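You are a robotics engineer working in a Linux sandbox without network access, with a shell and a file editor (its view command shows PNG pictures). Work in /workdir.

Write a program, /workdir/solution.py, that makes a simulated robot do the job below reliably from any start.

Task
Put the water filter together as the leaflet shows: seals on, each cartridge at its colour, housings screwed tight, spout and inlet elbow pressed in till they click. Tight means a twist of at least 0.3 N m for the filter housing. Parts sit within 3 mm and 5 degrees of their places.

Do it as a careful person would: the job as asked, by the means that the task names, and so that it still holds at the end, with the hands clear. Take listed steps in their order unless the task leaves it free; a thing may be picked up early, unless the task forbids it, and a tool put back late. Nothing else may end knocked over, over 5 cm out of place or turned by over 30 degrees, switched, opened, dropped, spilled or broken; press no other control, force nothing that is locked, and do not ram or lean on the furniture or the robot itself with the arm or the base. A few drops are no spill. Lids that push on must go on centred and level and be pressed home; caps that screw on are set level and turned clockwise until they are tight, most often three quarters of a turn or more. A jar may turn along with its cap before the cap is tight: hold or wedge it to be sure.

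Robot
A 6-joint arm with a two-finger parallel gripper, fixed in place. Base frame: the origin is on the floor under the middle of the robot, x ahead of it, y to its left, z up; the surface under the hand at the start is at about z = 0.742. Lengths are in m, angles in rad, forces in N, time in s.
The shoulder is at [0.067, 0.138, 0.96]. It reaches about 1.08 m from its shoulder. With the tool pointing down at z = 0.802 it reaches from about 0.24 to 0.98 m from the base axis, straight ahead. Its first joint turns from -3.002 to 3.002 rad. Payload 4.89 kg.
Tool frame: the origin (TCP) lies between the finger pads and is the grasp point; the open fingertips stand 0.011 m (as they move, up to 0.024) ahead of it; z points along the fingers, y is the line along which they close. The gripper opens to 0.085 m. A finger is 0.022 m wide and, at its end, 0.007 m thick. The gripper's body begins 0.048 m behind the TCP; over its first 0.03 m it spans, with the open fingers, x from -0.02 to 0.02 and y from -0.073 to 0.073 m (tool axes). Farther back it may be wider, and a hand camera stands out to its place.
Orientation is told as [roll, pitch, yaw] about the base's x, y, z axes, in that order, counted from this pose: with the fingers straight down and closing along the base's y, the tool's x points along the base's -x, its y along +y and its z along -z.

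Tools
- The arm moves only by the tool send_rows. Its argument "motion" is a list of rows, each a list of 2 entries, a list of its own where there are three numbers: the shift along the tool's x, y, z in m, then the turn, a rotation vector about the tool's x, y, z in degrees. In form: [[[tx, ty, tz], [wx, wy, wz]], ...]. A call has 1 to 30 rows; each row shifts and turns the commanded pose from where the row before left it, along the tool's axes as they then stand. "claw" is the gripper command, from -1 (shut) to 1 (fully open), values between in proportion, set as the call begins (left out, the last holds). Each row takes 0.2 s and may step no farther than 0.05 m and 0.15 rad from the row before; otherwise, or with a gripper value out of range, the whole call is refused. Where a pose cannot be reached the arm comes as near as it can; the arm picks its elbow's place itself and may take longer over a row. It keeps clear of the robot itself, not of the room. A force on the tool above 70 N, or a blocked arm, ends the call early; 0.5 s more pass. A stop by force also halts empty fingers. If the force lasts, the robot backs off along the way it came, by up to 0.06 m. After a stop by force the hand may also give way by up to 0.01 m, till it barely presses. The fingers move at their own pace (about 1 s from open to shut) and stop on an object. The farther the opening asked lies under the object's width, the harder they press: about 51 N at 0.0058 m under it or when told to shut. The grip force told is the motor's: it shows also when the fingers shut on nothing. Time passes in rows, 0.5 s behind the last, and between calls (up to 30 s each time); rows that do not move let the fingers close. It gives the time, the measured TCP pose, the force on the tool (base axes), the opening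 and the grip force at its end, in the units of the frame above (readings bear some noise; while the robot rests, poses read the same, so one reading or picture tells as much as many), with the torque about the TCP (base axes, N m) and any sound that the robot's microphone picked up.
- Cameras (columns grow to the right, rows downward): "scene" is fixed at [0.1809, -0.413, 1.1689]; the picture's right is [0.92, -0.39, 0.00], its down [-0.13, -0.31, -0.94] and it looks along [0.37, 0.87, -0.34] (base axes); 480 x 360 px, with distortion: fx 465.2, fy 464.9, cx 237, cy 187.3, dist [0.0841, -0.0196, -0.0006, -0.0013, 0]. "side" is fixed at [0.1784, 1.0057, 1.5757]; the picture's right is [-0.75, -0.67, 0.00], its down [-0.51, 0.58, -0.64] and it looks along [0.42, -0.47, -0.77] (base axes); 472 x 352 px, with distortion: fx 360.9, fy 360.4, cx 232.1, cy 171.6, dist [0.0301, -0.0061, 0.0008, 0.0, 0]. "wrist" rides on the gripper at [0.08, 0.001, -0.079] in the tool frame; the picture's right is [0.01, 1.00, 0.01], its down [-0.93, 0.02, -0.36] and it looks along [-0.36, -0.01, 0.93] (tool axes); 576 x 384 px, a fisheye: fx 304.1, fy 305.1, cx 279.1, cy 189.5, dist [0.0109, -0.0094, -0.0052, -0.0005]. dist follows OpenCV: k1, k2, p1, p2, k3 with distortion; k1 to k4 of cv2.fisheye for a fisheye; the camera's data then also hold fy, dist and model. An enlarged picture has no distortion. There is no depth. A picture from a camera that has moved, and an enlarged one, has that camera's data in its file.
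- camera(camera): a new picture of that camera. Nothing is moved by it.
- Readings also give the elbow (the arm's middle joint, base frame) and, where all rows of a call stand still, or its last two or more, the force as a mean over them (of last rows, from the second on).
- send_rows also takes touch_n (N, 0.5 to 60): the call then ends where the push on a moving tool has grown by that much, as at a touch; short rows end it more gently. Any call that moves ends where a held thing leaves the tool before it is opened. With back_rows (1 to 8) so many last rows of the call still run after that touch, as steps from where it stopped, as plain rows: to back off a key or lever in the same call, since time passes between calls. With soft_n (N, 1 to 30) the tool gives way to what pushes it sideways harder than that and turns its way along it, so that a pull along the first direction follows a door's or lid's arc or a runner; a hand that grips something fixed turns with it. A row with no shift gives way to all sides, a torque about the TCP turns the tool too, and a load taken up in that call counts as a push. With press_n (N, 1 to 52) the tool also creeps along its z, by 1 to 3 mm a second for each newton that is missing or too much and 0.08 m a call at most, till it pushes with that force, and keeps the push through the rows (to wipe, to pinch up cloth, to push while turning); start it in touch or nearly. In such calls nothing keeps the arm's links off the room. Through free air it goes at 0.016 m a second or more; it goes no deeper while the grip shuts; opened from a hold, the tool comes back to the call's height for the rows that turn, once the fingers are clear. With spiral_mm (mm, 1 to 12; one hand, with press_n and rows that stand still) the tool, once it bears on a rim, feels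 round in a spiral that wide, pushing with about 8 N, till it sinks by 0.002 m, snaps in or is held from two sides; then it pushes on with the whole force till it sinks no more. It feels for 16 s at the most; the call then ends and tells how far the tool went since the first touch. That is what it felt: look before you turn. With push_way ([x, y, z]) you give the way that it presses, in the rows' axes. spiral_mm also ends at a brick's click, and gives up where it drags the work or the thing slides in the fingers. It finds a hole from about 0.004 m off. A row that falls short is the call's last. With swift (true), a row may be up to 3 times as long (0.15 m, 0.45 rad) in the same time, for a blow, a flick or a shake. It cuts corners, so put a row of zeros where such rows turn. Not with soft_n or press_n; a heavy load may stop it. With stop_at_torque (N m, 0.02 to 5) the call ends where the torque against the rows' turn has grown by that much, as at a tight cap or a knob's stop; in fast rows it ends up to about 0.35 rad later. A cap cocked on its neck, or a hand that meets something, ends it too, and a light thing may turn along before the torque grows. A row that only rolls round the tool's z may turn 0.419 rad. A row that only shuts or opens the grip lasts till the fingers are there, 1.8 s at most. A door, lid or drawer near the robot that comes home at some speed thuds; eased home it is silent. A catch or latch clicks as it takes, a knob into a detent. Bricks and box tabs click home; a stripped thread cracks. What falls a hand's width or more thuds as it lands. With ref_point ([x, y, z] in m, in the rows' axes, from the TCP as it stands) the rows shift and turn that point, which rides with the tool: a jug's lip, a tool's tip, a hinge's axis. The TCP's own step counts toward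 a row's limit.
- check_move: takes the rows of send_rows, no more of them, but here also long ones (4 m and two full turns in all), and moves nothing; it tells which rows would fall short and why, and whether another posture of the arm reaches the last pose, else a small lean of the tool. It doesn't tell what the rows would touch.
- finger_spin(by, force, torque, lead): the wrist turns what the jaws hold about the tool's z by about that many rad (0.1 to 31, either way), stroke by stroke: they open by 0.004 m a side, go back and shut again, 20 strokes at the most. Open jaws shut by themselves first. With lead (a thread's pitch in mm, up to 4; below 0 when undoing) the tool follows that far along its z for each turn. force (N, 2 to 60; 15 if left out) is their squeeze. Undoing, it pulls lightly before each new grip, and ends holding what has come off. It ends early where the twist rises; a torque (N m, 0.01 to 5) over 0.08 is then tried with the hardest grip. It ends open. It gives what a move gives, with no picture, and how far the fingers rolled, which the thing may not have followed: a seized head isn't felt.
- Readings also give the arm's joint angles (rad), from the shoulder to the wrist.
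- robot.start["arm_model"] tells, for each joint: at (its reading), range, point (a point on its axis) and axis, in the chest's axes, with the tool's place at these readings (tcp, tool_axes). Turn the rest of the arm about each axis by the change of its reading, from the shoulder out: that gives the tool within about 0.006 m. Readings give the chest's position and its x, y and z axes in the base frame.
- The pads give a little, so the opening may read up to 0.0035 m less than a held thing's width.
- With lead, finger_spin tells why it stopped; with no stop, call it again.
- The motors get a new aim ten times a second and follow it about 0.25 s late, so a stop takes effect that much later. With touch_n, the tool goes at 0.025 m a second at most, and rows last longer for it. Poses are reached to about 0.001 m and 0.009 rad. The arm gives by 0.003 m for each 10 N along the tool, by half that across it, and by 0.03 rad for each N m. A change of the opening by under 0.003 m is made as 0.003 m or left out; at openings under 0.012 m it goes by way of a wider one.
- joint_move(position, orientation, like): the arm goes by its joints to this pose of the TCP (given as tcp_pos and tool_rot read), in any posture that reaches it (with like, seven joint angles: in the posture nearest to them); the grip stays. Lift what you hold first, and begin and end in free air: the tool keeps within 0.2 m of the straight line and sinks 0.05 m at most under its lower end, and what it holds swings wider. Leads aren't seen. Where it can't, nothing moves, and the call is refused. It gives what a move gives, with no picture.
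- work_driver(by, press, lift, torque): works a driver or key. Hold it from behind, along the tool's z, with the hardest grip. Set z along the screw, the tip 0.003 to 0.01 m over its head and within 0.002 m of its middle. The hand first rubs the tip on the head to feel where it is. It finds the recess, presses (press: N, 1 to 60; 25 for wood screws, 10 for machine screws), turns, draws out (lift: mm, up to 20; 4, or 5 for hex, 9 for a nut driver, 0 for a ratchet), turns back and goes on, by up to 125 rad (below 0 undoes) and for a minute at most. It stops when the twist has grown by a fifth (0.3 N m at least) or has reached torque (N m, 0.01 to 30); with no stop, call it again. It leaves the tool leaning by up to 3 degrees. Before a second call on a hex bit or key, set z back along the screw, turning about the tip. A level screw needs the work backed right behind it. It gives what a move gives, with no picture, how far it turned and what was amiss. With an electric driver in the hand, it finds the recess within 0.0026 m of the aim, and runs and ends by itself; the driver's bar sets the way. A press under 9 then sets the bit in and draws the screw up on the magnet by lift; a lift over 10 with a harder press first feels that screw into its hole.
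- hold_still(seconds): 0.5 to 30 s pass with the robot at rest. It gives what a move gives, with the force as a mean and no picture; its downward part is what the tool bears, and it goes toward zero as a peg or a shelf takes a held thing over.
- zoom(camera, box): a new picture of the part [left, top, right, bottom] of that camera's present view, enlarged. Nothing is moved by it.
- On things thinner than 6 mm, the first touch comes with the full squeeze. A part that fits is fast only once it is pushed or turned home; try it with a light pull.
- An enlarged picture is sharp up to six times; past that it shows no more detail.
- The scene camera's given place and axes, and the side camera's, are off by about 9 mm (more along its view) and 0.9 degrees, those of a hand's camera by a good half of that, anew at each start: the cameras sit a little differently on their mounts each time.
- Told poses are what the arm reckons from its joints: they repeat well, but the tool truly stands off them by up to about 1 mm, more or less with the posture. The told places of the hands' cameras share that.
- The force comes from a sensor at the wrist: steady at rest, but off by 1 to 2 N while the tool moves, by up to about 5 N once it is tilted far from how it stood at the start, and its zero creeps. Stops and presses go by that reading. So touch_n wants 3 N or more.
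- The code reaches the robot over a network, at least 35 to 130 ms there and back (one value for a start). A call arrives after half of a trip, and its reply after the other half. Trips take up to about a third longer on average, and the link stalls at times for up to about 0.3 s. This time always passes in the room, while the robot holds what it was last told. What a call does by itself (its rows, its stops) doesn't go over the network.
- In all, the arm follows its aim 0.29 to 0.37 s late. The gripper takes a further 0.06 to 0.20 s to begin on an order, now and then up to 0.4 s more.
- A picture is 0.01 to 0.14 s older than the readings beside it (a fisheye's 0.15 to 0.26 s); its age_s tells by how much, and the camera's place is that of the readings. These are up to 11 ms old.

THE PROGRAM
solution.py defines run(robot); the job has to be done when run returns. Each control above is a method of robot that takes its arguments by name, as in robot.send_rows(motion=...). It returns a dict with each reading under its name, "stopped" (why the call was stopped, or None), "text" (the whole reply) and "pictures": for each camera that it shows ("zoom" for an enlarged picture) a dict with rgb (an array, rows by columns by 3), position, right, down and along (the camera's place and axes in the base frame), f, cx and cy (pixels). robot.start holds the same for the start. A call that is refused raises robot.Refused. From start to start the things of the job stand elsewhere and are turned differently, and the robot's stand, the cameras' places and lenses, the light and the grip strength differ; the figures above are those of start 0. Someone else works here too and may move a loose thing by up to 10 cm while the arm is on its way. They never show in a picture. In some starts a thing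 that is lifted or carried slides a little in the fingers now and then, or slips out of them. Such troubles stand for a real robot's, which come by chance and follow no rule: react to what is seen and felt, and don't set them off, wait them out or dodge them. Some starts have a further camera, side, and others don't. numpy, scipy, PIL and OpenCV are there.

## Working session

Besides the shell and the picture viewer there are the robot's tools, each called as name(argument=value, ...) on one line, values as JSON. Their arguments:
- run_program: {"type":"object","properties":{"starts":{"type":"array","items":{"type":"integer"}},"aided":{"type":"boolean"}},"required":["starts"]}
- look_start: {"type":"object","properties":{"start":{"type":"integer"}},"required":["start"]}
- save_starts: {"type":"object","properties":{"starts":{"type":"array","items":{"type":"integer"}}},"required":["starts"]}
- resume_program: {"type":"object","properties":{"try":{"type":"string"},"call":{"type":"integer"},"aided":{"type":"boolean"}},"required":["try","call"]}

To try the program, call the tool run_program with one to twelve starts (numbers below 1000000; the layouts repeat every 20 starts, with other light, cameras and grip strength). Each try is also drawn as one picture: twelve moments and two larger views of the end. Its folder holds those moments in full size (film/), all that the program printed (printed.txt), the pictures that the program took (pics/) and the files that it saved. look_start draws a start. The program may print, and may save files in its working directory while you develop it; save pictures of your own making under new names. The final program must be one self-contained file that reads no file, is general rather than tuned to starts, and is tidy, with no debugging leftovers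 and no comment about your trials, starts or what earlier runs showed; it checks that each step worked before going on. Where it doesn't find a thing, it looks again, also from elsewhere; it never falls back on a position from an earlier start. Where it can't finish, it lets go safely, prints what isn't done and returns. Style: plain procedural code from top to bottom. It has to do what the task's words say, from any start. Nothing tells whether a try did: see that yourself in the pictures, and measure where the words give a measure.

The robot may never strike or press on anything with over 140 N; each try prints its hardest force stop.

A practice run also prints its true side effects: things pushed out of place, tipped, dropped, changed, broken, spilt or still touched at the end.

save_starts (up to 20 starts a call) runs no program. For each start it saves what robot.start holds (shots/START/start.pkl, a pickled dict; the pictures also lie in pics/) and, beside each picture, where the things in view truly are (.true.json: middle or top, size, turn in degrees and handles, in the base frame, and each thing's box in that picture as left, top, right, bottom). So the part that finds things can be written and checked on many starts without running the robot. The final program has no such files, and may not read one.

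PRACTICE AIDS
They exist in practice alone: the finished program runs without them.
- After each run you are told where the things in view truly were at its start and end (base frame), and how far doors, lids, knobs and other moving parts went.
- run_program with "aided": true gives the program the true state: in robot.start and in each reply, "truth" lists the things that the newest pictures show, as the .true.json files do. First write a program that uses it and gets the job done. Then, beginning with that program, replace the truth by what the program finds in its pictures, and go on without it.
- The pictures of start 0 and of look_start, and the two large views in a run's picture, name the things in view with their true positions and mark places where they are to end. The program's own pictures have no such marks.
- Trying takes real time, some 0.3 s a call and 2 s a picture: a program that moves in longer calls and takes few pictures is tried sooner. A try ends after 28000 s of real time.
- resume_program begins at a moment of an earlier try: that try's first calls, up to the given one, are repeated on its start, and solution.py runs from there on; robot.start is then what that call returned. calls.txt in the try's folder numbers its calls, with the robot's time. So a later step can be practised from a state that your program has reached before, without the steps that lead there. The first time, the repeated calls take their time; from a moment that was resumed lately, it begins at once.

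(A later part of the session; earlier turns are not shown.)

```bash
cd /workdir && cat src/60_steps.py src/70_run.py dev/wrap.py dev/mk.sh
```

```text
# ---------------------------------------------------------------- taking and setting down

def touch(job, goal, force=5.0, step=0.002):
    """Moves towards a pose until the tool meets something, and tells whether it did."""
    return bool(slide(job, goal, step, touch_n=force)["stopped"])


def press(job, force, rows=8, **options):
    """Pushes straight down."""
    follow(job, [job.tool] * rows, press_n=force, push_way=(job.tool[:3, :3].T @ -UP).tolist(), **options)


def grip(job, width):
    """Shuts the fingers on something of this width."""
    if not -0.004 < set_fingers(job, 0.0) - width < 0.004 or job.reading["opening"] < 0.002:
        raise RuntimeError("the fingers did not get a proper hold")


def held_pose(job):
    """Where the thing in the hand is, provided that it still is in the hand."""
    job.load.pose = job.tool @ inv(job.grasp)
    if job.reading["opening"] < 0.5 * job.hold.width:
        raise RuntimeError(f"the {name_of(job.load)} has slipped out")
    return job.load.pose


def take(job, thing, grasp):
    """Picks a part up, after a last look that it is still there."""
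    tool = thing.pose @ grasp.pose
    travel(job, tool @ shift(z=-0.05), grasp.opening)
    settle(job, tool @ shift(z=-0.05))
    pause(job)
    view = close_view(job, middle_of(job, thing), SIGHT[thing.kind])
    if fit(job, thing, [view], (1.5, 1.5, 1, 0.02, 0.02, 0.03), reach=2).support < 0.4:
        raise RuntimeError(f"the {name_of(thing)} is not where it was")
    job.hold = grasp
    if touch(job, tool @ shift(z=-0.008), 6, 0.005):
        raise RuntimeError("the hand met something on its way")
    settle(job, tool @ shift(z=-0.008))
    if touch(job, tool @ shift(z=0.002 * (thing.kind == "seal")), 3.5, 0.001):
        slide(job, job.tool @ shift(z=-0.0005))
    if (inv(tool) @ job.tool)[2, 3] < -0.004:
        raise RuntimeError("the fingers stopped short of their hold")
    grip(job, grasp.width)
    job.load, job.grasp, thing.seat = thing, grasp.pose @ shift(z=(inv(tool) @ job.tool)[2, 3]), None
    if touch(job, above(job.tool, 0.04), 15, 0.005):
        raise RuntimeError(f"the {name_of(thing)} is caught")
    held_pose(job)


def let_go(job):
    """Opens the fingers and draws the hand back along them."""
    set_fingers(job, job.hold.opening)
    job.load = job.hold = None
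    slide(job, job.tool @ shift(z=-0.05), 0.01)


def look_in_hand(job):
    """Measures how the thing sits in the fingers, and where the base is under it."""
    pause(job)
    held_pose(job)
    thing = job.load
    view = close_view(job, on_part(job, thing.pose, MIDDLES[thing.kind] * UP / 2), 0.8 * SIGHT[thing.kind])
    freedom = (2, 2, 2, 0.3, 0.1, 0.05) if thing.kind == "seal" else (3, 0.7, 4, 0.03, 0.1, 0.03)
    pads = job.tool @ shift(z=fingertip(job.hold.width) - (0.002 if thing.kind == "seal" else 0.01))
    changes = ([turn("x", angle * DEG) for angle in (0, 12, -12, 24, -24)] if thing.kind == "seal" else
               [shift(z=slip * MM) @ turn("y", angle * DEG) for slip in (0, 6) for angle in (0, 8, -8)])
    best = max((fit(job, posed(thing, pads @ change @ inv(pads) @ thing.pose), [view], freedom, pads) for change in changes),
               key=lambda guess: guess.support - 10 * norm((guess.pose - thing.pose)[:3, 3]))
    if best.support > ENOUGH[thing.kind] - 0.15:
        job.grasp = inv(best.pose) @ job.tool
    held_pose(job)


def check_base(job):
    """Makes sure by one look that the base has not moved, and finds it again if it has."""
    seen = fit(job, job.base, [wide_view(job)], (3, 3, 0.3, 0, 0, 0.02))
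    if seen.support > 0.45 and norm(seen.pose - job.base.pose, axis=0) @ [0.15, 0, 0, 1] < 0.004:
        return True
    locate(job, job.base)
    return False


def count_as_seated(job, thing, seat):
    """From now on the part goes with the base, turned about its axis as it is."""
    thing.seat = seat @ turn("z", heading((inv(job.base.pose @ seat) @ thing.pose)[:3, 0]))
    thing.pose = job.base.pose @ thing.seat


def set_on_base(job, seat, goal):
    """Carries the thing in the hand over its seat, lowers it until it is in or on, and lets go."""
    thing, on_base = job.load, inv(job.base.pose) @ goal
    entry = (ENTRY[thing.kind] - RELEASE[thing.kind]) * job.mm
    travel(job, above(goal, entry + 0.02) @ job.grasp)
    look_in_hand(job)
    if not check_base(job):
        goal = job.base.pose @ on_base
        travel(job, above(goal, entry + 0.02) @ job.grasp)
        look_in_hand(job)
    settle(job, above(goal, entry + 0.005) @ job.grasp)
    if thing.kind == "seal":
        touch(job, goal @ job.grasp, 3.5)
    else:
        if thing.kind == "housing":
            if touch(job, above(goal, 0.01) @ job.grasp, 5, 0.005):
                raise RuntimeError("the housing does not go over its cartridge")
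            settle(job, above(goal, 0.01) @ job.grasp)
        touch(job, above(goal, -0.01) @ job.grasp, 4)
        rim = {"cartridge": 13, "housing": 2.5}.get(thing.kind, 7) * job.mm
        if held_pose(job)[2, 3] - goal[2, 3] > rim:
            press(job, 9, spiral_mm=4 if thing.kind == "housing" else 7)
        if held_pose(job)[2, 3] - goal[2, 3] > max(rim, 0.006):
            raise RuntimeError(f"the {name_of(thing)} does not find its seat")
    count_as_seated(job, thing, seat)
    let_go(job)


def set_on_table(job, goal):
    thing = job.load
    travel(job, above(goal, 0.03) @ job.grasp)
    held_pose(job)
    touch(job, above(goal, -0.005) @ job.grasp, 3.5)
    thing.pose = held_pose(job)
    let_go(job)


def put_aside(job, thing, seat=None):
    _, grasp, goal = move_aside(job, thing, seat)
    take(job, thing, grasp)
    set_on_table(job, goal)
    locate(job, thing)


def lying_on(job, thing):
    """The loose fittings that rest on a thing."""
    under = on_part(job, thing.pose, SKINS[thing.kind])
    return [other for other in others(job, thing) if other.kind in PORT_X and other.seat is None
            and cKDTree(on_part(job, other.pose, SKINS[other.kind])).query(under + 0.008 * UP)[0].min() < 0.003]


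def at_seat(job, thing, seat):
    off = inv(job.base.pose @ seat) @ thing.pose
    return norm(off[:2, 3]) < 0.005 and off[2, 3] < (RELEASE[thing.kind] + 6) * job.mm and tilt_of(off) < 0.3


def bring(job, thing, seat):
    """Gets a part from wherever it is onto its seat."""
    locate(job, thing)
    if at_seat(job, thing, seat):
        count_as_seated(job, thing, seat)
        return
    check_neighbours(job, thing)
    for other in lying_on(job, thing):
        locate(job, other)
        put_aside(job, other)
        locate(job, thing)
    cost, grasp, goal = move_to_seat(job, thing, seat)
    if cost > 6:
        put_aside(job, thing, seat)
        cost, grasp, goal = move_to_seat(job, thing, seat)
    if cost == np.inf:
        raise RuntimeError(f"the hand has no room to set the {name_of(thing)} on the base")
    take(job, thing, grasp)
    set_on_base(job, seat, goal)


# ---------------------------------------------------------------- making the parts fast

def hand_over(job, thing, height, opening, angles=range(0, 360, 15)):
    """The pose from straight above with the most room, the fingertips at a height (mm) on a part's axis."""
    tree, hand = obstacles(job, thing), hand_balls(job, opening)
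    tools = [above(thing.pose, height * job.mm + fingertip(opening)) @ turn("z", angle * DEG) @ FINGERS_DOWN
             for angle in angles]
    gaps = [min(line_clearance(job, tree, above(tool, 0.03), tool, hand, steps=1), 0.008) for tool in tools]
    options = [(gap - 0.0003 * abs(joints_for(job.arm, tool)[5] - job.joints[5]), tool)
               for gap, tool in zip(gaps, tools) if gap > -0.001]
    if not options:
        raise RuntimeError(f"the hand has no room over the {name_of(thing)}")
    return max(options, key=lambda option: option[0])[1]


def push_home(job, thing, top, force):
    """Presses on a part with the shut fingertips; tells how far it then stands proud."""
    tool = hand_over(job, thing, top, 0.0)
    travel(job, above(tool, 0.035), 0.0)
    settle(job, above(tool, 0.018))
    if not touch(job, above(tool, -0.005), 4):
        raise RuntimeError(f"the {name_of(thing)} is not on its seat")
    press(job, force, 12)
    press(job, 4)
    proud = job.tool[2, 3] - tool[2, 3]
    slide(job, above(tool, 0.035), 0.01)
    return proud


def seat_seal(job, seal):
    """Pushes the seal down round its neck, and sees that it lies flat there."""
    opening = 46 * job.mm + 0.0035
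    for angles in ((0, 180), (90, 270)):
        tool = hand_over(job, seal, 4, opening, angles)
        travel(job, above(tool, 0.04), opening)
        settle(job, above(tool, 0.024))
        touch(job, above(tool, -0.002), 5, 0.003)
        slide(job, above(tool, 0.04), 0.01)
    views = look_at(job, seal.pose[:3, 3], 0.1, 2)
    base = fit(job, job.base, views)
    seen = fit(job, seal, views)
    off = inv(base.pose @ seal.seat) @ seen.pose
    if seen.support < 0.6 or norm(off[:3, 3]) > 0.0028 or tilt_of(off) > 4 * DEG:
        raise RuntimeError("the seal does not lie flat round its neck")


def seat_cartridge(job, cartridge):
    if not any(push_home(job, cartridge, 96, force) < 0.0025 for force in (35, 52)):
        raise RuntimeError(f"the {name_of(cartridge)} does not go home")


def screw_tight(job, housing):
    """Turns a housing clockwise, stroke by stroke, pressing on it so that the base cannot turn along."""
    width = 53.5 * job.mm
    job.hold = SimpleNamespace(width=width, opening=width + 0.012)
    tool = housing.pose @ shift(z=(85 + RELEASE["housing"]) * job.mm + fingertip(width)) @ FINGERS_DOWN
    tool = next(pose @ turn("z", -2.9 - joints[5]) for pose in (tool, tool @ turn("z", 1))
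                if (joints := joints_for(job.arm, pose)) is not None)
    travel(job, above(tool, 0.045), job.hold.opening)
    settle(job, above(tool, 0.03))
    if touch(job, tool, 6, 0.004):
        raise RuntimeError("the fingers do not go over the housing")
    torque = 0.0
    for _ in range(7):
        settle(job, tool)
        grip(job, width)
        press(job, 15, 4)
        while torque < 0.65 and job.joints[5] < 2.75:
            step, rows = (0.2, int((2.95 - job.joints[5]) / 0.2)) if torque < 0.14 else (0.04, 2)
            turns = [job.tool @ turn("z", step * min(row + 1, rows)) for row in range(rows + 1)]
            torque = follow(job, turns, press_n=15, stop_at_torque=0.12 if rows > 2 else 0.5)["wrist_torque"][2]
        press(job, 1, 4)
        set_fingers(job, job.hold.opening)
        if torque >= 0.65:
            break
        tool = above(tool, np.clip(job.tool[2, 3] - tool[2, 3], -0.003, 0))
        follow(job, [tool @ turn("z", angle) for angle in np.linspace(job.joints[5] + 2.9, 0, 17)])
    slide(job, above(job.tool, 0.045), 0.01)
    job.hold = None
    locate(job, job.base)
    if torque < 0.65 or push_home(job, housing, 104.5, 5) > 0.0025:
        raise RuntimeError("the housing is not screwed down")


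def measure_turn(job, fitting, seat):
    """Looks how a fitting stands in its port; tells by what angle it points amiss."""
    views = look_at(job, on_part(job, job.base.pose, (0.85 * PORT_X[fitting.kind], -15, 40)), 0.11, 2)
    base = fit(job, job.base, views, (3, 3, 0.3, 0, 0, 0.02))
    if base.support > ENOUGH["base"]:
        believe(job, job.base, base)
    guesses = [fit(job, posed(fitting, fitting.pose @ turn("z", angle * DEG)), views, (0.7, 0.7, 2, 0.03, 0.03, 0.2),
                   fitting.pose) for angle in (0, 6, -6, 15, -15, 30, -30)]
    believe(job, fitting, max(guesses, key=lambda guess: guess.support))
    if fitting.support < 0.5:
        raise RuntimeError(f"the {name_of(fitting)} does not stand in its port")
    count_as_seated(job, fitting, seat)
    return heading((inv(seat) @ fitting.seat)[:3, 0])


def click_in(job, fitting, seat):
    """Turns a fitting in its port until it points as the leaflet shows, and presses it in until it clicks.

    The elbow is pressed on its top; the spout, whose top lies off its axis, is pushed in the grip.
    """
    for _ in range(5):
        amiss = abs(measure_turn(job, fitting, seat))
        if job.clicked and amiss < 3.5 * DEG:
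            return
        if fitting.kind == "elbow" and amiss < 2 * DEG:
            push_home(job, fitting, 50, 52)
            continue
        goal = job.base.pose @ seat
        job.hold = turning_grasp(job, obstacles(job, fitting), fitting, goal)
        if job.hold is None:
            raise RuntimeError(f"the hand has no room to turn the {name_of(fitting)}")
        tool = above(fitting.pose @ job.hold.pose, 0.002)
        travel(job, above(tool, 0.05), job.hold.opening)
        settle(job, above(tool, 0.04))
        if touch(job, tool, 5, 0.004):
            raise RuntimeError(f"the fingers do not go over the {name_of(fitting)}")
        settle(job, tool)
        grip(job, job.hold.width)
        slide(job, goal @ inv(fitting.pose) @ job.tool, turn_step=0.06, rest=1)
        fitting.seat, fitting.pose = seat, goal
        if fitting.kind == "spout":
            for force in (20, 35, 52):
                if not job.clicked:
                    press(job, force, 10)
            press(job, 1)
        let_go(job)
    raise RuntimeError(f"the {name_of(fitting)} has not clicked in the right way round")


# ---------------------------------------------------------------- the job

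def begin(robot):
    """What is known before anything has been looked for."""
    kit = [new_thing(kind) for kind in ["base"] + ["holder"] * 2 + ["seal"] * 3]
    kit += [new_thing("cartridge", colour) for colour in COLOURS[::-1]]
    kit += [new_thing(kind) for kind in ["elbow"] + ["housing"] * 3 + ["spout"]]
    job = SimpleNamespace(
        robot=robot, arm=arm_geometry(robot.start), random=np.random.default_rng(0), things=kit, base=kit[0],
        mm=MM, table=0.742, bracket=np.eye(4), table_tint=None, overview=[],
        walls=np.zeros((0, 3)), leaflet=np.zeros((1, 3)), rack=np.zeros((1, 3)),
        load=None, grasp=None, hold=None, clicked=False, mishaps=0)
    note(job, robot.start)
    pictures = robot.start["pictures"]
    job.camera = inv(job.tool) @ camera_pose(pictures["wrist"])
    job.lens = view_from(job, pictures["wrist"])
    scene = camera_pose(pictures["scene"])              # it is aimed a little above the middle of the work
    job.middle = (scene[:3, 3] + scene[:3, 2] * (job.table + 0.11 - scene[2, 3]) / scene[2, 2])[:2]
    return job


def withdraw(job):
    """After a mishap: draws the hand back, and lays what it still holds on an open place."""
    pause(job, 2)
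    thing = job.load
    if thing is not None and job.reading["opening"] > 0.5 * job.hold.width:
        with suppress(RuntimeError):
            touch(job, above(job.tool, (ENTRY[thing.kind] + 15) * job.mm), 30, 0.005)
            tree = obstacles(job)
            for spot in free_spots(job, tree, thing)[:40]:
                goal = turn("z", heading(spot) - heading(job.tool[:3, 3])) @ held_pose(job)
                goal = shift(*(spot - goal[:2, 3]), job.table - lowest(job, thing.kind, goal)) @ goal
                if awkwardness(job, tree, goal, job.hold, 0.03) < np.inf:
                    set_on_table(job, goal)
                    break
    with suppress(RuntimeError):
        if job.hold is not None:
            let_go(job)
        touch(job, above(job.tool, np.clip(job.table + 0.2 - job.tool[2, 3], 0.01, 0.06)), 30, 0.005)
    job.load = job.hold = None


def install(job, thing, seat):
    """Puts a part on the base and makes it fast; after a mishap it looks for the part and starts again."""
    job.clicked = False
    for job.mishaps in range(5):
        try:
            bring(job, thing, seat)
            if thing.kind in PORT_X:
                click_in(job, thing, seat)
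            else:
                {"seal": seat_seal, "cartridge": seat_cartridge, "housing": screw_tight}[thing.kind](job, thing)
            return
        except (RuntimeError, job.robot.Refused) as mishap:
            print(f"Mishap with the {name_of(thing)}: {mishap}")
            thing.seat = None
            withdraw(job)
            locate(job, job.base)
    raise RuntimeError(f"the {name_of(thing)} could not be fitted")


def run(robot):
    job = begin(robot)
    steps = [(kind, x, height, 0) for kind, height in (("seal", 0.5), ("cartridge", 0), ("housing", 5)) for x in NECK_X]
    steps += [(kind, PORT_X[kind], PORT_HEIGHT - STEM_LENGTH, angle) for kind, angle in (("elbow", 180), ("spout", -90))]
    try:
        find_base(job)
        map_leaflet(job, job.overview)
        labels = dict(zip(NECK_X, study_base(job)))
        survey(job)
        while steps:
            kind, x, height, angle = steps[0]
            thing = next(thing for thing in job.things if thing.kind == kind and thing.seat is None
                         and thing.colour in (None, labels.get(x)))
            install(job, thing, shift(x * job.mm, 0, height * job.mm) @ turn("z", angle * DEG))
            steps.pop(0)
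        print("The water filter is assembled.")
    except (RuntimeError, robot.Refused) as trouble:
        print(f"Stopped: {trouble}. Not done: {', '.join(step[0] for step in steps)}.")
        withdraw(job)


# ======================= development wrapper (not part of the final program)
import pickle,time,traceback,functools
_T0=time.time(); _S=SimpleNamespace(job=None,n=0,views=[],truth=[])
def _p(*a):
    print('%4.0f'%_S.job.reading['clock'],'c%d'%_S.n,*a)
def _pose(P): return 'None' if P is None else '(%.1f %.1f %.1f) t%.0f'%(*(P[:3,3]*1000),tilt_of(P)/DEG)
def _err(job,th):
    N={'seal':'housing seal','housing':'filter housing','spout':'filter spout','elbow':'inlet elbow','base':'filter base'}.get(th.kind,f'{th.colour} filter cartridge')
    T=[t for t in _S.truth if t['name']==N]
    if th.pose is None or not T: return ''
    return 'err'+str(np.round(1000*min((middle_of(job,th)-t['centre'] for t in T),key=norm),1))
class _Robot:
    def __init__(s,r): s.r=r; s.start=r.start; s.Refused=r.Refused
    def __getattr__(s,k):
        def f(**kw):
            _S.n+=1; r=getattr(s.r,k)(**kw)
            if k in('camera','zoom'): _S.truth=r.get('truth') or []
            h=[l for l in r['text'].split('\n') if 'heard' in l or 'spiral' in l or 'first touch' in l]
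            if h or r['stopped'] and 'as was asked' not in r['stopped'] and 'amount asked' not in r['stopped']: _p('   !',h,(r['stopped'] or '').split('; the comm')[0])
            return r
        return f
def _wrap(name,after=None,before=None):
    f=globals()[name]
    def g(*a,**k):
        b=before(*a,**k) if before else None
        r=f(*a,**k)
        if after: after(r,b,*a,**k)
        return r
    globals()[name]=g
def _save(tag):
    j=_S.job; d={k:v for k,v in vars(j).items() if k not in('robot','overview','lens')}
    pickle.dump(d,open(f'state_{_S.n:04d}_{tag}.pkl','wb'))
_wrap('begin',lambda r,b,*a:setattr(_S,'job',r))
def _v(r,b,job,pic):
    r.n=_S.n; _S.views.append((_S.n,{k:(cv2.imencode('.jpg',v,[1,96,7,0x111111])[1] if k=='rgb' else v) for k,v in pic.items()},{k:job.reading[k] for k in('tcp_pos','tool_rot','joint angles','opening')},_S.truth))
_wrap('view_from',_v)
_wrap('tour',lambda r,b,job,reach:_p('tour',reach,len(r)))
_wrap('study_base',lambda r,b,job:_p('base',_pose(job.base.pose),'mm %.3f'%(job.mm*1000),r,_err(job,job.base)))
_wrap('measure',lambda r,b,job,th:_p('measure',name_of(th),r,'%.2f'%th.support,_pose(th.pose),'moved %.1f'%(1000*norm((th.pose-b)[:3,3])),_err(job,th)),lambda job,th:(_save('measure'),th.pose)[1])
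_wrap('survey',lambda r,b,job:_p('survey',[(t.kind[:3],round(float(t.support),2)) for t in job.things]),lambda job:_save('survey'))
_wrap('install',before=lambda job,th,seat:(_p('==',name_of(th),'real %.0f'%(time.time()-_T0)),_save('install')))
def _t(job,th,g): _p('take',name_of(th),'w %.0f cost %.1f tilt %.0f'%(g.width*1000,g.cost,tilt_of(th.pose@g.pose@FINGERS_DOWN)/DEG),'awk %.1f'%awkwardness(job,obstacles(job,th),th.pose,g,.04)); _save('take')
_wrap('take',lambda r,b,job,th,g:_p('  taken dz %.1f open %.1f'%(1000*(inv(g.pose)@job.grasp)[2,3],1000*job.reading['opening'])),_t)
_wrap('grip',lambda r,b,job,w:None)
_wrap('look_in_hand',lambda r,b,job:_p('  in hand',np.round(1000*(inv(job.grasp)-inv(b))[:3,3],1),np.round(rotation_vector(inv(job.grasp)@b)/DEG,1),'%.2f'%_S.best,_err(job,job.load),'lean %.0f'%(tilt_of(job.tool@FINGERS_DOWN)/DEG)),lambda job:(_save('hand'),setattr(_S,'best',0),job.grasp)[2])
_S.best=0
_wrap('fit',lambda r,b,*a,**k:(setattr(_S,'best',max(_S.best,r.support)),setattr(_S,'last',r)))
_wrap('check_base',lambda r,b,job:_p('  base check',r,'%.2f'%_S.last.support,np.round(1000*(_S.last.pose-b)[:3,3],1)),lambda job:job.base.pose)
_wrap('count_as_seated',before=lambda job,th,seat:_p('  seated',_pose(inv(job.base.pose@seat)@(job.tool@inv(job.grasp) if job.load else th.pose)),job.reading['ft_force']))
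_wrap('push_home',lambda r,b,job,th,top,f:_p('  push',f,'proud %.1f'%(r*1000)))
_wrap('put_aside',before=lambda job,th,seat=None:(_p('aside',name_of(th)),_save('aside')))
_wrap('measure_turn',lambda r,b,job,th,seat:_p('  turn %.1f'%(r/DEG),'%.2f'%th.support),lambda *a:_save('turn'))
_wrap('seat_seal',lambda r,b,job,th:_p('  seal',_pose(inv(th.pose)@_S.last.pose),'%.2f'%_S.last.support))
def _f(r,b,job,poses,*a,**k):
    if 'stop_at_torque' in k: _S.sc=getattr(_S,'sc','')+' %.1f/%.1f/%.2f'%(job.joints[5],1000*job.tool[2,3]%100,r['wrist_torque'][2])
    elif getattr(_S,'sc',''): _p('  screw',_S.sc); _S.sc=''
_wrap('follow',_f)
_wrap('withdraw',before=lambda job:(_p('withdraw',_pose(job.tool),job.reading['opening'],job.reading['ft_force']),_save('mishap')))
_run=run
def run(robot):
    try:
        _run(_Robot(robot))
    except Exception: traceback.print_exc(file=__import__('sys').stdout)
    job=_S.job; _save('end'); pickle.dump(_S.views,open('views.pkl','wb')); _p('real %.0f cpu %.0f'%(time.time()-_T0,time.process_time()))
#!/bin/sh
# mk.sh [extra files]: solution.py = src + development wrapper
cat src/*.py dev/wrap.py "$@" > solution.py && python -m py_compile solution.py && rm -rf __pycache__
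```

```bash
cd /workdir && cat src/30_camera.py src/32_room.py src/34_fit.py
```

```text
# ---------------------------------------------------------------- pictures

def camera_pose(picture):
    pose = np.eye(4)
    pose[:3] = np.c_[picture["right"], picture["down"], picture["along"], picture["position"]]
    return pose


def eye_of(job, view):
    """The camera's true pose for a view: the told one, corrected for how it sits on its bracket."""
    return view.told @ job.bracket


def pixels(view, points):
    """Where points, given in the camera's axes, lie in the picture."""
    if view.fisheye is None:
        return points[..., :2] / np.maximum(points[..., 2:], 0.01) * view.focal + view.centre
    radius = np.hypot(points[..., 0], points[..., 1]) + 1e-9
    angle = np.arctan2(radius, points[..., 2])
    stretch = np.polyval([*view.fisheye[::-1], 1], np.minimum(angle, 1.3) ** 2)
    return points[..., :2] * (angle * stretch / radius)[..., None] * view.focal + view.centre


def project(job, view, points):
    return pixels(view, apply(inv(eye_of(job, view)), points))


def tints(rgb):
    """Redness, blueness and brightness, as logarithms."""
    r, g, b = np.moveaxis(np.log(rgb + 6), -1, 0)
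    return np.stack([r - g, b - g, (r + g + b) / 3], -1)


def table_shading(tint, usual, spread):
    """The tint of the bare table all over a picture, with its shadows and sheen, which change over spread pixels."""
    small = cv2.resize(tint, None, fx=0.125, fy=0.125, interpolation=cv2.INTER_AREA)
    rough = cv2.resize(tint ** 2, small.shape[1::-1], interpolation=cv2.INTER_AREA) - small ** 2
    possible = (norm((small - usual) / [0.3, 0.25, 0.9], axis=2) < 1) & ((small - usual) @ [1, 0, 0.3] < 0.21)
    plain = possible / (1 + rough.sum(2) / 0.03 ** 2) ** 2
    shading = np.full_like(small, usual)
    for tolerance, blur in ((0.15, 6), (0.1, 4), (0.06, 2), (0.04, 1), (0.03, 1)):
        weight = plain / (1 + (((small - shading) / [1, 1, 2.5]) ** 2).sum(2) / tolerance ** 2) ** 2
        sums = cv2.GaussianBlur(np.dstack([(small - shading) * weight[..., None], weight]), (0, 0), blur * spread / 8)
        shading += sums[..., :3] / (sums[..., 3:] + 0.02)
    return cv2.resize(shading, tint.shape[1::-1])


def view_from(job, picture):
    """A picture of the hand's camera, its tints counted from the table's, which cancels exposure and shade."""
    rgb = cv2.GaussianBlur(picture["rgb"].astype(np.float32), (0, 0), 0.8)
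    tint = tints(rgb)
    if job.table_tint is None:              # the blue-green table is the least red of all large things
        lit = tint[tint[..., 2] > np.median(tint[..., 2]) - 0.5]
        job.table_tint = np.median(lit[lit[:, 0] < np.percentile(lit[:, 0], 40)], 0)
    shading = table_shading(tint, job.table_tint, 0.08 * picture["f"])
    typical = np.median(shading[::8, ::8], (0, 1))
    sheen = np.clip((shading[..., 2:] - typical[2]) / 0.1, 0, 1) * (shading - typical)
    return SimpleNamespace(
        rgb=rgb, off_table=tint - shading, tint=tint - shading + sheen, odds=None,
        grain=0.8 + 1.5 * np.median(np.abs(rgb[::4, 2:] - rgb[::4, :-2])),
        told=camera_pose(picture), tool=job.tool, opening=job.reading["opening"],
        centre=np.array([picture["cx"], picture["cy"]]), focal=np.array([picture["f"], picture.get("fy", picture["f"])]),
        fisheye=picture["dist"] if picture.get("model") == "fisheye" else None)


def unhidden(job, view, things=(), margin=2.0):
    """Mask of the picture that is covered neither by the fingers nor by these things."""
    mask = np.zeros(view.rgb.shape[:2], np.uint8)
    cv2.circle(mask, (mask.shape[1] // 2, mask.shape[0] // 2), int(0.93 * view.focal[0]), 1, -1)
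    hand = hand_balls(job, view.opening)
    local = apply(inv(eye_of(job, view)) @ view.tool, hand[:, :3])
    radii = hand[:, 3:] + margin * MM
    rims = pixels(view, local[:, None] + radii[:, None] * unit(lattice((-1, -1, -1), (1, 1, 1), 1)))
    shapes = list(rims[local[:, 2] > 1.5 * radii[:, 0]])
    for thing in things:
        for c in SHAPES[thing.kind]:
            rims = np.vstack([end + (r + margin) * spokes(c.axis, 16) for end, r in zip(c.ends, c.radii)])
            shapes.append(project(job, view, on_part(job, thing.pose, rims)))
        if thing.kind in BOXES:
            shapes.append(project(job, view, on_part(job, thing.pose, lattice(*BOXES[thing.kind], 60))))
    for shape in shapes:
        cv2.fillConvexPoly(mask, cv2.convexHull(shape.astype(np.int32)), 0)
    return mask


def sampled(image, places):
    """An image's values at these places; zero outside it."""
    flat = places.reshape(-1, 2).astype(np.float32)
    rows = np.resize(flat, (len(flat) // 1024 + 1, 1024, 2))
    values = cv2.remap(np.asarray(image, np.float32), rows, None, cv2.INTER_LINEAR)
    return values.reshape(rows.size // 2, -1)[:len(flat)].reshape(places.shape[:-1] + image.shape[2:])


def wide_view(job):
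    return view_from(job, job.robot.camera(camera="wrist")["pictures"]["wrist"])


def close_view(job, point, radius):
    """An enlarged picture of what lies within radius of a point."""
    local = apply(inv(job.tool @ job.camera), point)
    size = np.array(job.lens.rgb.shape[1::-1])
    half = np.clip(job.lens.focal[0] * np.arctan2(radius, norm(local)), 40, size[1] / 2 - 2)
    middle = np.clip(pixels(job.lens, local), half + 1, size - half - 1)
    box = np.r_[middle - half, middle + half].tolist()
    return view_from(job, job.robot.zoom(camera="wrist", box=box)["pictures"]["zoom"])


def go_and_look(job, point, earlier, distance=0.3, spin=False):
    """Takes the camera to where it sees a point from another side than in the earlier views.

    The hand stays higher than any part stands. With spin it is also turned otherwise than it was then.
    """
    tree, hand = obstacles(job), hand_balls(job, job.reading["opening"])
    sides = [unit(view.told[:3, 3] - point) for view in earlier]
    lowest_eye = job.table + (0.29 if job.load is None else 0.36)
    options = []
    for slant, bearing in [(0, 0)] + [(s, b) for s in (18, 34) for b in range(0, 360, 30)]:
        sight = turn("z", bearing * DEG) @ turn("y", slant * DEG) @ turn("z", -bearing * DEG)
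        eye = shift(*point) @ sight @ shift(z=max(distance, (lowest_eye - point[2]) / sight[2, 2]))
        novelty = min([norm(sight[:3, 2] - side) for side in sides] + [0.75])
        blocked = tree.query(point + np.arange(0.07, 0.2, 0.01)[:, None] * sight[:3, 2])[0].min() < 0.015
        for yaw, aside in np.array([(y, a) for y in range(0, 360, 30) for a in (0, 28, -28)]) * DEG:
            pose = (eye @ turn("z", yaw) @ turn("x", aside) @ turn("y", 12 * DEG) @ FINGERS_DOWN
                    @ shift(*-job.camera[:3, 3]))
            joints = joints_for(job.arm, pose)
            if joints is not None and pose[2, 2] < -0.68:
                turned = min([norm(pose[:3, 0] - view.tool[:3, 0]) for view in earlier] + [1.3])
                effort = np.abs(joints - job.joints) @ [2, 2, 1, 1, 1, 1] + 2 * abs(aside)
                options.append((novelty + spin * 0.5 * turned - 0.5 * blocked - 0.07 * effort, pose))
    for _, pose in sorted(options, key=lambda option: -option[0]):
        if clearance(job, tree, pose, hand, floor=job.table + 0.14 - lowest_eye) > 0.019:
            travel(job, pose)
            pause(job)
            return
    raise RuntimeError("there is no place to look from")


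# ---------------------------------------------------------------- the table and the room

CELL = 0.004
GROUND = np.stack(np.meshgrid(np.arange(-0.5, 1.4, CELL), np.arange(-1.4, 1.4, CELL)), -1)


def from_above(job, views, images, height):
    """The images laid onto the level plane at this height: one layer for each, NaN where it sees nothing."""
    plane = np.dstack([GROUND, np.full(GROUND.shape[:2], job.table + height)])
    layers = np.full((len(views), *GROUND.shape[:2]), np.nan, np.float32)
    for layer, view, image in zip(layers, views, images):
        steep = norm(GROUND - view.told[:2, 3], axis=2) < 1.5 * (view.told[2, 3] - job.table)
        places = project(job, view, plane[steep])
        seen = sampled(unhidden(job, view, margin=5), places) > 0.99
        layer[steep] = np.where(seen, sampled(image, places), np.nan)
    return layers


def average(layers):
    return np.nansum(layers, 0) / np.maximum(np.isfinite(layers).sum(0), 1)


def is_table(job, view):
    return (norm(view.off_table / [0.08, 0.08, 0.3], axis=2) < 1) & (tints(view.rgb)[..., 0] < job.table_tint[0] + 0.13)


def blobs(mask, least=1):
    """The connected patches of a mask, the largest first."""
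    _, labels, stats, _ = cv2.connectedComponentsWithStats(mask.astype(np.uint8))
    return [labels == i + 1 for i in np.argsort(-stats[1:, 4]) if stats[i + 1, 4] >= least]


def within(sides, points, margin=0.0):
    return (points[..., :2] @ sides[:, :2].T < sides[:, 2] - margin).all(-1)


def over_table(job, view):
    """Mask of the picture that has the table top behind it, and neither the leaflet nor the room."""
    cells = GROUND[::2, ::2][within(job.table_edges, GROUND[::2, ::2], 0.008)]
    cells = np.c_[cells, np.full(len(cells), job.table)]
    cells = cells[cKDTree(job.leaflet).query(cells, distance_upper_bound=0.009)[0] > 0.009]
    square = np.array([[-1, -1, 0], [1, -1, 0], [1, 1, 0], [-1, 1, 0]]) * CELL
    mask = np.zeros(view.rgb.shape[:2], np.uint8)
    for tile in project(job, view, cells[:, None] + square).astype(np.int32):
        cv2.fillConvexPoly(mask, tile, 1)
    return mask


def map_walls(job, views):
    """Bounds the hand's room by the robot's foot and the table seen so far: walls may stand just beyond it."""
    bare = average(from_above(job, views, [is_table(job, view) for view in views], 0)) > 0.5
    top = np.any(blobs(ndimage.binary_opening(bare, iterations=5), 1200) + [bare & False], 0)
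    foot = job.arm.shoulder[:2] + 0.35 * spokes([0, 0, 1], 12)[:, :2]
    job.walls = ConvexHull(np.vstack([GROUND[top], foot])).equations * [1, 1, -1]
    job.table_edges = ConvexHull(GROUND[top]).equations * [1, 1, -1] if top.any() else job.walls


def map_leaflet(job, views):
    """Points on the leaflet: the large pale board that leans back from its front edge."""
    paper = average(from_above(job, views, [painted(job, view, "white", "grey", "black") for view in views], 0)) > 0.6
    paper &= within(job.table_edges, GROUND)
    paper &= (abs((GROUND - job.base.pose[:2, 3]) @ job.base.pose[:2, :2]) > [0.2, 0.075]).any(2)
    disc = cv2.getStructuringElement(cv2.MORPH_ELLIPSE, (19, 19))
    paper = cv2.morphologyEx(ndimage.binary_fill_holes(paper).astype(np.uint8), cv2.MORPH_OPEN, disc)
    for patch in blobs(paper, 1200)[:1]:
        cells = GROUND[patch]
        frames = [turn("z", heading(cells.mean(0)) + angle * DEG) for angle in range(-70, 71)]
        spans = [cells @ frame[:2, :2] for frame in frames]
        best = np.argmax([(span[:, 0] < span[:, 0].min() + 0.012).sum() for span in spans])
        front, left = spans[best].min(0)
        left, right = np.percentile(spans[best][spans[best][:, 0] < front + 0.06, 1], (0, 100))
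        wedge = lattice((front, left, 0), (front + 0.2, right, 0.28), 0.01)
        job.leaflet = apply(above(frames[best], job.table), wedge[wedge[:, 2] < 1.45 * (wedge[:, 0] - front) + 0.012])


def map_rack(job, views):
    """Points on the seals' rack: a wooden strip with two rails along its middle."""
    wood = average(from_above(job, views, [painted(job, view, "wood", "red") for view in views], 0.01)) > 0.5
    wood &= within(job.table_edges, GROUND, 0.02)
    for holder in others(job):
        if holder.kind == "holder":
            wood &= (abs((GROUND - holder.pose[:2, 3]) @ holder.pose[:2, :2]) > 52 * job.mm).any(2)
    for patch in blobs(ndimage.binary_opening(wood, iterations=2), 400)[:1]:
        centre, size, angle = cv2.minAreaRect(GROUND[patch].astype(np.float32))
        pose = shift(*centre, job.table) @ turn("z", (angle + 90 * (size[1] > size[0])) * DEG)
        half_length = max(size) / 2 / job.mm
        job.rack = on_part(job, pose, np.vstack([lattice((-half_length, -36, 8), (half_length, 36, 8), 3.5),
                                                 lattice((-half_length, -14, 15), (half_length, 14, 15), 3.5)]))


def tour(job, reach):
    """Wide views from above the table, as far as reach from the middle of the work."""
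    stations = [shift(*job.arm.shoulder[:2], job.table + 0.34) @ turn("z", pan * DEG) @ shift(radius) @ FINGERS_DOWN
                for radius, step in ((0.42, 27), (0.75, 18)) for pan in range(-108, 109, step)]
    stations = [pose for pose in stations if norm(pose[:2, 3] - job.middle) < reach]
    slide(job, above(job.tool, np.clip(job.table + 0.3 - job.tool[2, 3], 0, 0.06)))
    views = [wide_view(job)]
    hand = hand_balls(job, FULL_OPENING)
    while True:
        map_walls(job, job.overview + views)
        tree = obstacles(job)
        safe = [pose for pose in stations if clearance(job, tree, pose, hand) > 0.019]
        if not safe:
            return views
        nearest = min(safe, key=lambda pose: norm(pose[:3, 3] - job.tool[:3, 3]))
        stations = [pose for pose in stations if pose is not nearest]
        travel(job, nearest)
        pause(job)
        views.append(wide_view(job))


# ---------------------------------------------------------------- measuring a part by its edges

def ring_edge(centre, axis, radius, brighter=0):
    """Rows of point, direction and the way to the edge's brighter side (zero where that is unknown)."""
    out = spokes(axis, int(2.5 * radius) + 6)
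    return np.c_[centre + radius * out, np.cross(axis, out), brighter * out]


def line_edge(start, end, brighter=(0, 0, 0)):
    count = int(norm(np.subtract(end, start)) / 2.5) + 1
    points = np.linspace(start, end, 2 * count + 1)[1::2]
    return np.c_[points, np.tile([*unit(np.subtract(end, start)), *brighter], (count, 1))]


def chrome_edges(c, eye, up):
    """Chrome mirrors the table at its true outline; what shows is the band that mirrors the room."""
    out = spokes(c.axis, 90)
    normals = unit(out * c.length + c.axis * (c.radii[0] - c.radii[1]))
    sight = unit(eye - np.mean(c.ends, 0) - np.mean(c.radii) * out)
    facing = (sight * normals).sum(1)
    band = (facing > 0) & ((2 * facing[:, None] * normals - sight) @ up > 0)
    edges = [line_edge(c.ends[0] + c.radii[0] * way, c.ends[1] + c.radii[1] * way) for way in out[band != np.roll(band, 1)]]
    for end in c.rims:
        ways = out[band][::int(24 / c.radii[end])]
        edges.append(np.c_[c.ends[end] + c.radii[end] * ways, np.cross(c.axis, ways), 0 * ways])
    return edges


def outline(kind, eye, up):
    """The edges that a part shows to an eye, all in the part's own axes."""
    edges, cones, brighter = [np.zeros((0, 9))], SHAPES[kind], int(kind == "base")
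    if kind == "spout":
        edges, cones = sum((chrome_edges(c, eye, up) for c in cones), edges), []
    elif kind == "base":
        cones = cones[-2:]
        for x in NECK_X:
            corners = LABEL + [x, 0, 0]
            edges += [line_edge(a, b, unit(np.cross(b - a, UP))) for a, b in zip(corners, np.roll(corners, -1, 0))]
            edges.append(ring_edge((x, 0, NECK_HEIGHT), UP, 19.64, brighter))
    elif kind in BOXES:
        low, high = np.array(BOXES[kind], float)
        corners = lattice(low, high, 999)
        edges += [line_edge(a, b) for a in corners for b in corners if (a != b).sum() == 1 and (a <= b).all()
                  and ((a == b) & ((eye - a) * (2 * a - low - high) > 0)).any()]
    for c in cones:
        sight = eye - c.ends[0]
        aside = sight - c.axis * (sight @ c.axis)
        cosine = (c.radii[0] + (c.radii[1] - c.radii[0]) * (sight @ c.axis) / c.length) / norm(aside)
        for sine in np.sqrt(1 - cosine ** 2) * np.array([1, -1]) if abs(cosine) < 1 else ():
            out = cosine * unit(aside) + sine * np.cross(c.axis, unit(aside))
            edges.append(line_edge(c.ends[0] + c.radii[0] * out, c.ends[1] + c.radii[1] * out, brighter * out))
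        edges += [ring_edge(c.ends[end], c.axis, radius, brighter)
                  for end in c.rims for radius in (c.radii[end], c.bore) if radius]
    edges = np.vstack(edges)
    return edges[~hidden_by(kind, edges[:, :3], eye, 0.08)]


def hidden_by(kind, points, eye, depth):
    """For which points the line of sight runs through a shape, more than depth (mm) under its surface."""
    rays = points[:, None] + unit(eye - points[:, None]) * np.geomspace(0.8, 100, 26)[:, None]
    return inside(kind, rays, -depth).any(1)


def seen_outline(job, thing, view):
    """A thing's outline in a view, less what the base or a holder hides, and the eye, in the thing's axes."""
    eye = apply(inv(thing.pose), eye_of(job, view)[:3, 3]) / job.mm
    edges = outline(thing.kind, eye, thing.pose[2, :3])
    for other in others(job, thing):
        if other.kind in BOXES:
            points = on_part(job, inv(other.pose) @ thing.pose, np.vstack([edges[:, :3], eye])) / job.mm
            near = np.flatnonzero(inside(other.kind, points[:-1], 12))
            edges = np.delete(edges, near[hidden_by(other.kind, points[near], points[-1], 1.0)], 0)
    return edges, eye


def match_edges(job, thing, view, mask, width, reach):
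    """Pairs points of a part's outline with the picture's edges within width (mm) of them.

    First the outline as a whole is shifted, by up to reach (mm), to where it meets the most edges.
    """
    edges, eye = seen_outline(job, thing, view)
    place, ahead, bright = (project(job, view, on_part(job, thing.pose, edges[:, :3] + 0.1 * way))
                            for way in (0, edges[:, 3:6], edges[:, 6:]))
    shown = sampled(mask, place) > 0.99
    if shown.sum() < 12:
        return None
    place, tangent, bright = place[shown], unit(ahead - place)[shown], (bright - place)[shown]
    normal = tangent @ [[0, 1], [-1, 0]]
    side = np.sign((bright * normal).sum(1))[:, None]
    per_mm = view.focal[0] / np.median(norm(edges[shown, :3] - eye, axis=1))
    width, reach = max(width * per_mm, 2.5), reach * per_mm
    half = int(width + 1.5 * reach) + 2
    across = place[:, None] + np.arange(-half - 1, half + 2)[:, None] * normal[:, None]
    profile = sum(sampled(view.rgb, across + step * tangent[:, None]) for step in (-2, 0, 2)) / 3
    slope = (profile[:, 2:] - profile[:, :-2]) / 2
    strength = np.where(side != 0, np.maximum(slope.mean(2) * side, 0), np.sqrt((slope ** 2).mean(2)))
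    usable = sampled(mask, across) > 0.99
    strength *= (usable[:, 2:] & usable[:, :-2]) / view.grain
    rows = np.arange(len(place))
    shifts = lattice((-reach, -reach), (reach, reach), width / 3)
    expected = half + np.rint(shifts @ normal.T).astype(int)
    votes = ndimage.gaussian_filter1d(np.sqrt(strength), width / 3, axis=1)[rows, expected].sum(1)
    off = (np.arange(2 * half + 1) - expected[votes.argmax(), :, None]) / width
    peaks = (strength == ndimage.maximum_filter1d(strength, 3, axis=1)) & (abs(off) <= 1) & (strength > 1)
    best = (peaks * np.sqrt(strength) * np.exp(-off ** 2))[:, 1:-1].argmax(1) + 1
    left, peak, right = (strength[rows, best + step] for step in (-1, 0, 1))
    offset = best - half + 0.5 * (left - right) / np.minimum(left - 2 * peak + right, -1e-6)
    found = peaks[rows, best]
    return SimpleNamespace(view=view, points=edges[shown][found, :3], normal=normal[found], per_mm=per_mm,
                           seen=(place + offset[:, None] * normal)[found], shown=len(place))


def fit(job, thing, views, freedom=None, axes=None, reach=3.0, calibrate=False):
    """The thing in the nearby pose that best meets the edges in the views; its support is the share of edges met.

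    freedom tells how far it may well shift along (mm) and turn about (rad) the given axes.
    To calibrate is to find the kit's size and the camera's seat as well.
    """
    if freedom is None:
        freedom = (30, 30, 30 if calibrate else 0.3, 0, 0, 0.3) if thing.kind in BOXES else (20, 20, 20, 0.5, 0.5, 0.5)
    if axes is None:
        axes = shift(*middle_of(job, thing))
    masks = [showing(job, view, thing) for view in views]
    scales = np.r_[np.array(freedom[:3]) * MM, freedom[3:], [0.05] + [10 * MM] * 3 + [0.02] * 3][:13 if calibrate else 6]
    mm, bracket = job.mm, job.bracket

    def moved(state):
        change = state * scales
        if calibrate:
            job.mm, job.bracket = mm * (1 + change[6]), bracket @ shift(*change[7:10]) @ twist(change[10:])
        return axes @ shift(*change[:3]) @ twist(change[3:6]) @ inv(axes) @ thing.pose

    def misses(state):
        trial = moved(state)
        return np.concatenate([((project(job, m.view, on_part(job, trial, m.points)) - m.seen) * m.normal).sum(1)
                               / m.per_mm for m in matches])

    state, result = np.zeros(len(scales)), copy(thing)
    result.support = 0.0
    for width, shifting in ((3, reach), (2, reach / 2), (1.5, 0), (1, 0), (0.7, 0)):
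        matches = [match_edges(job, result, view, mask, width, shifting) for view, mask in zip(views, masks)]
        matches = [match for match in matches if match]
        if not matches:
            return result
        miss = misses(state)
        slopes = np.array([misses(state + 1e-4 * step) - miss for step in np.eye(len(state))]).T / 1e-4
        step = np.zeros(len(state))
        for tolerance in np.geomspace(width + shifting, width / 3, 10):
            weighted = slopes.T * 0.3 / (1 + ((miss + slopes @ step) / tolerance) ** 2)
            step = -np.linalg.solve(weighted @ slopes + np.eye(len(state)), weighted @ miss + state)
        state += step
        result.pose = moved(state)
    near = np.concatenate([np.full(len(match.points), max(0.6, 1 / match.per_mm)) for match in matches])
    result.support = (np.abs(misses(state)) < near).sum() / max(sum(match.shown for match in matches), 50)
    return result


def showing(job, view, thing):
    """Mask of where neither the fingers nor other parts can hide a thing."""
    eye = view.told[:3, 3]
    depth = np.inf if thing.kind in BOXES else norm(middle_of(job, thing) - eye) - 0.025
    return unhidden(job, view, [other for other in others(job, thing) + [job.load] * (job.load is not None)
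                                if other.kind not in BOXES and other.tag is not thing.tag
                                and (other.kind != "seal" or other is job.load)
                                and norm(middle_of(job, other) - eye) < depth])
```

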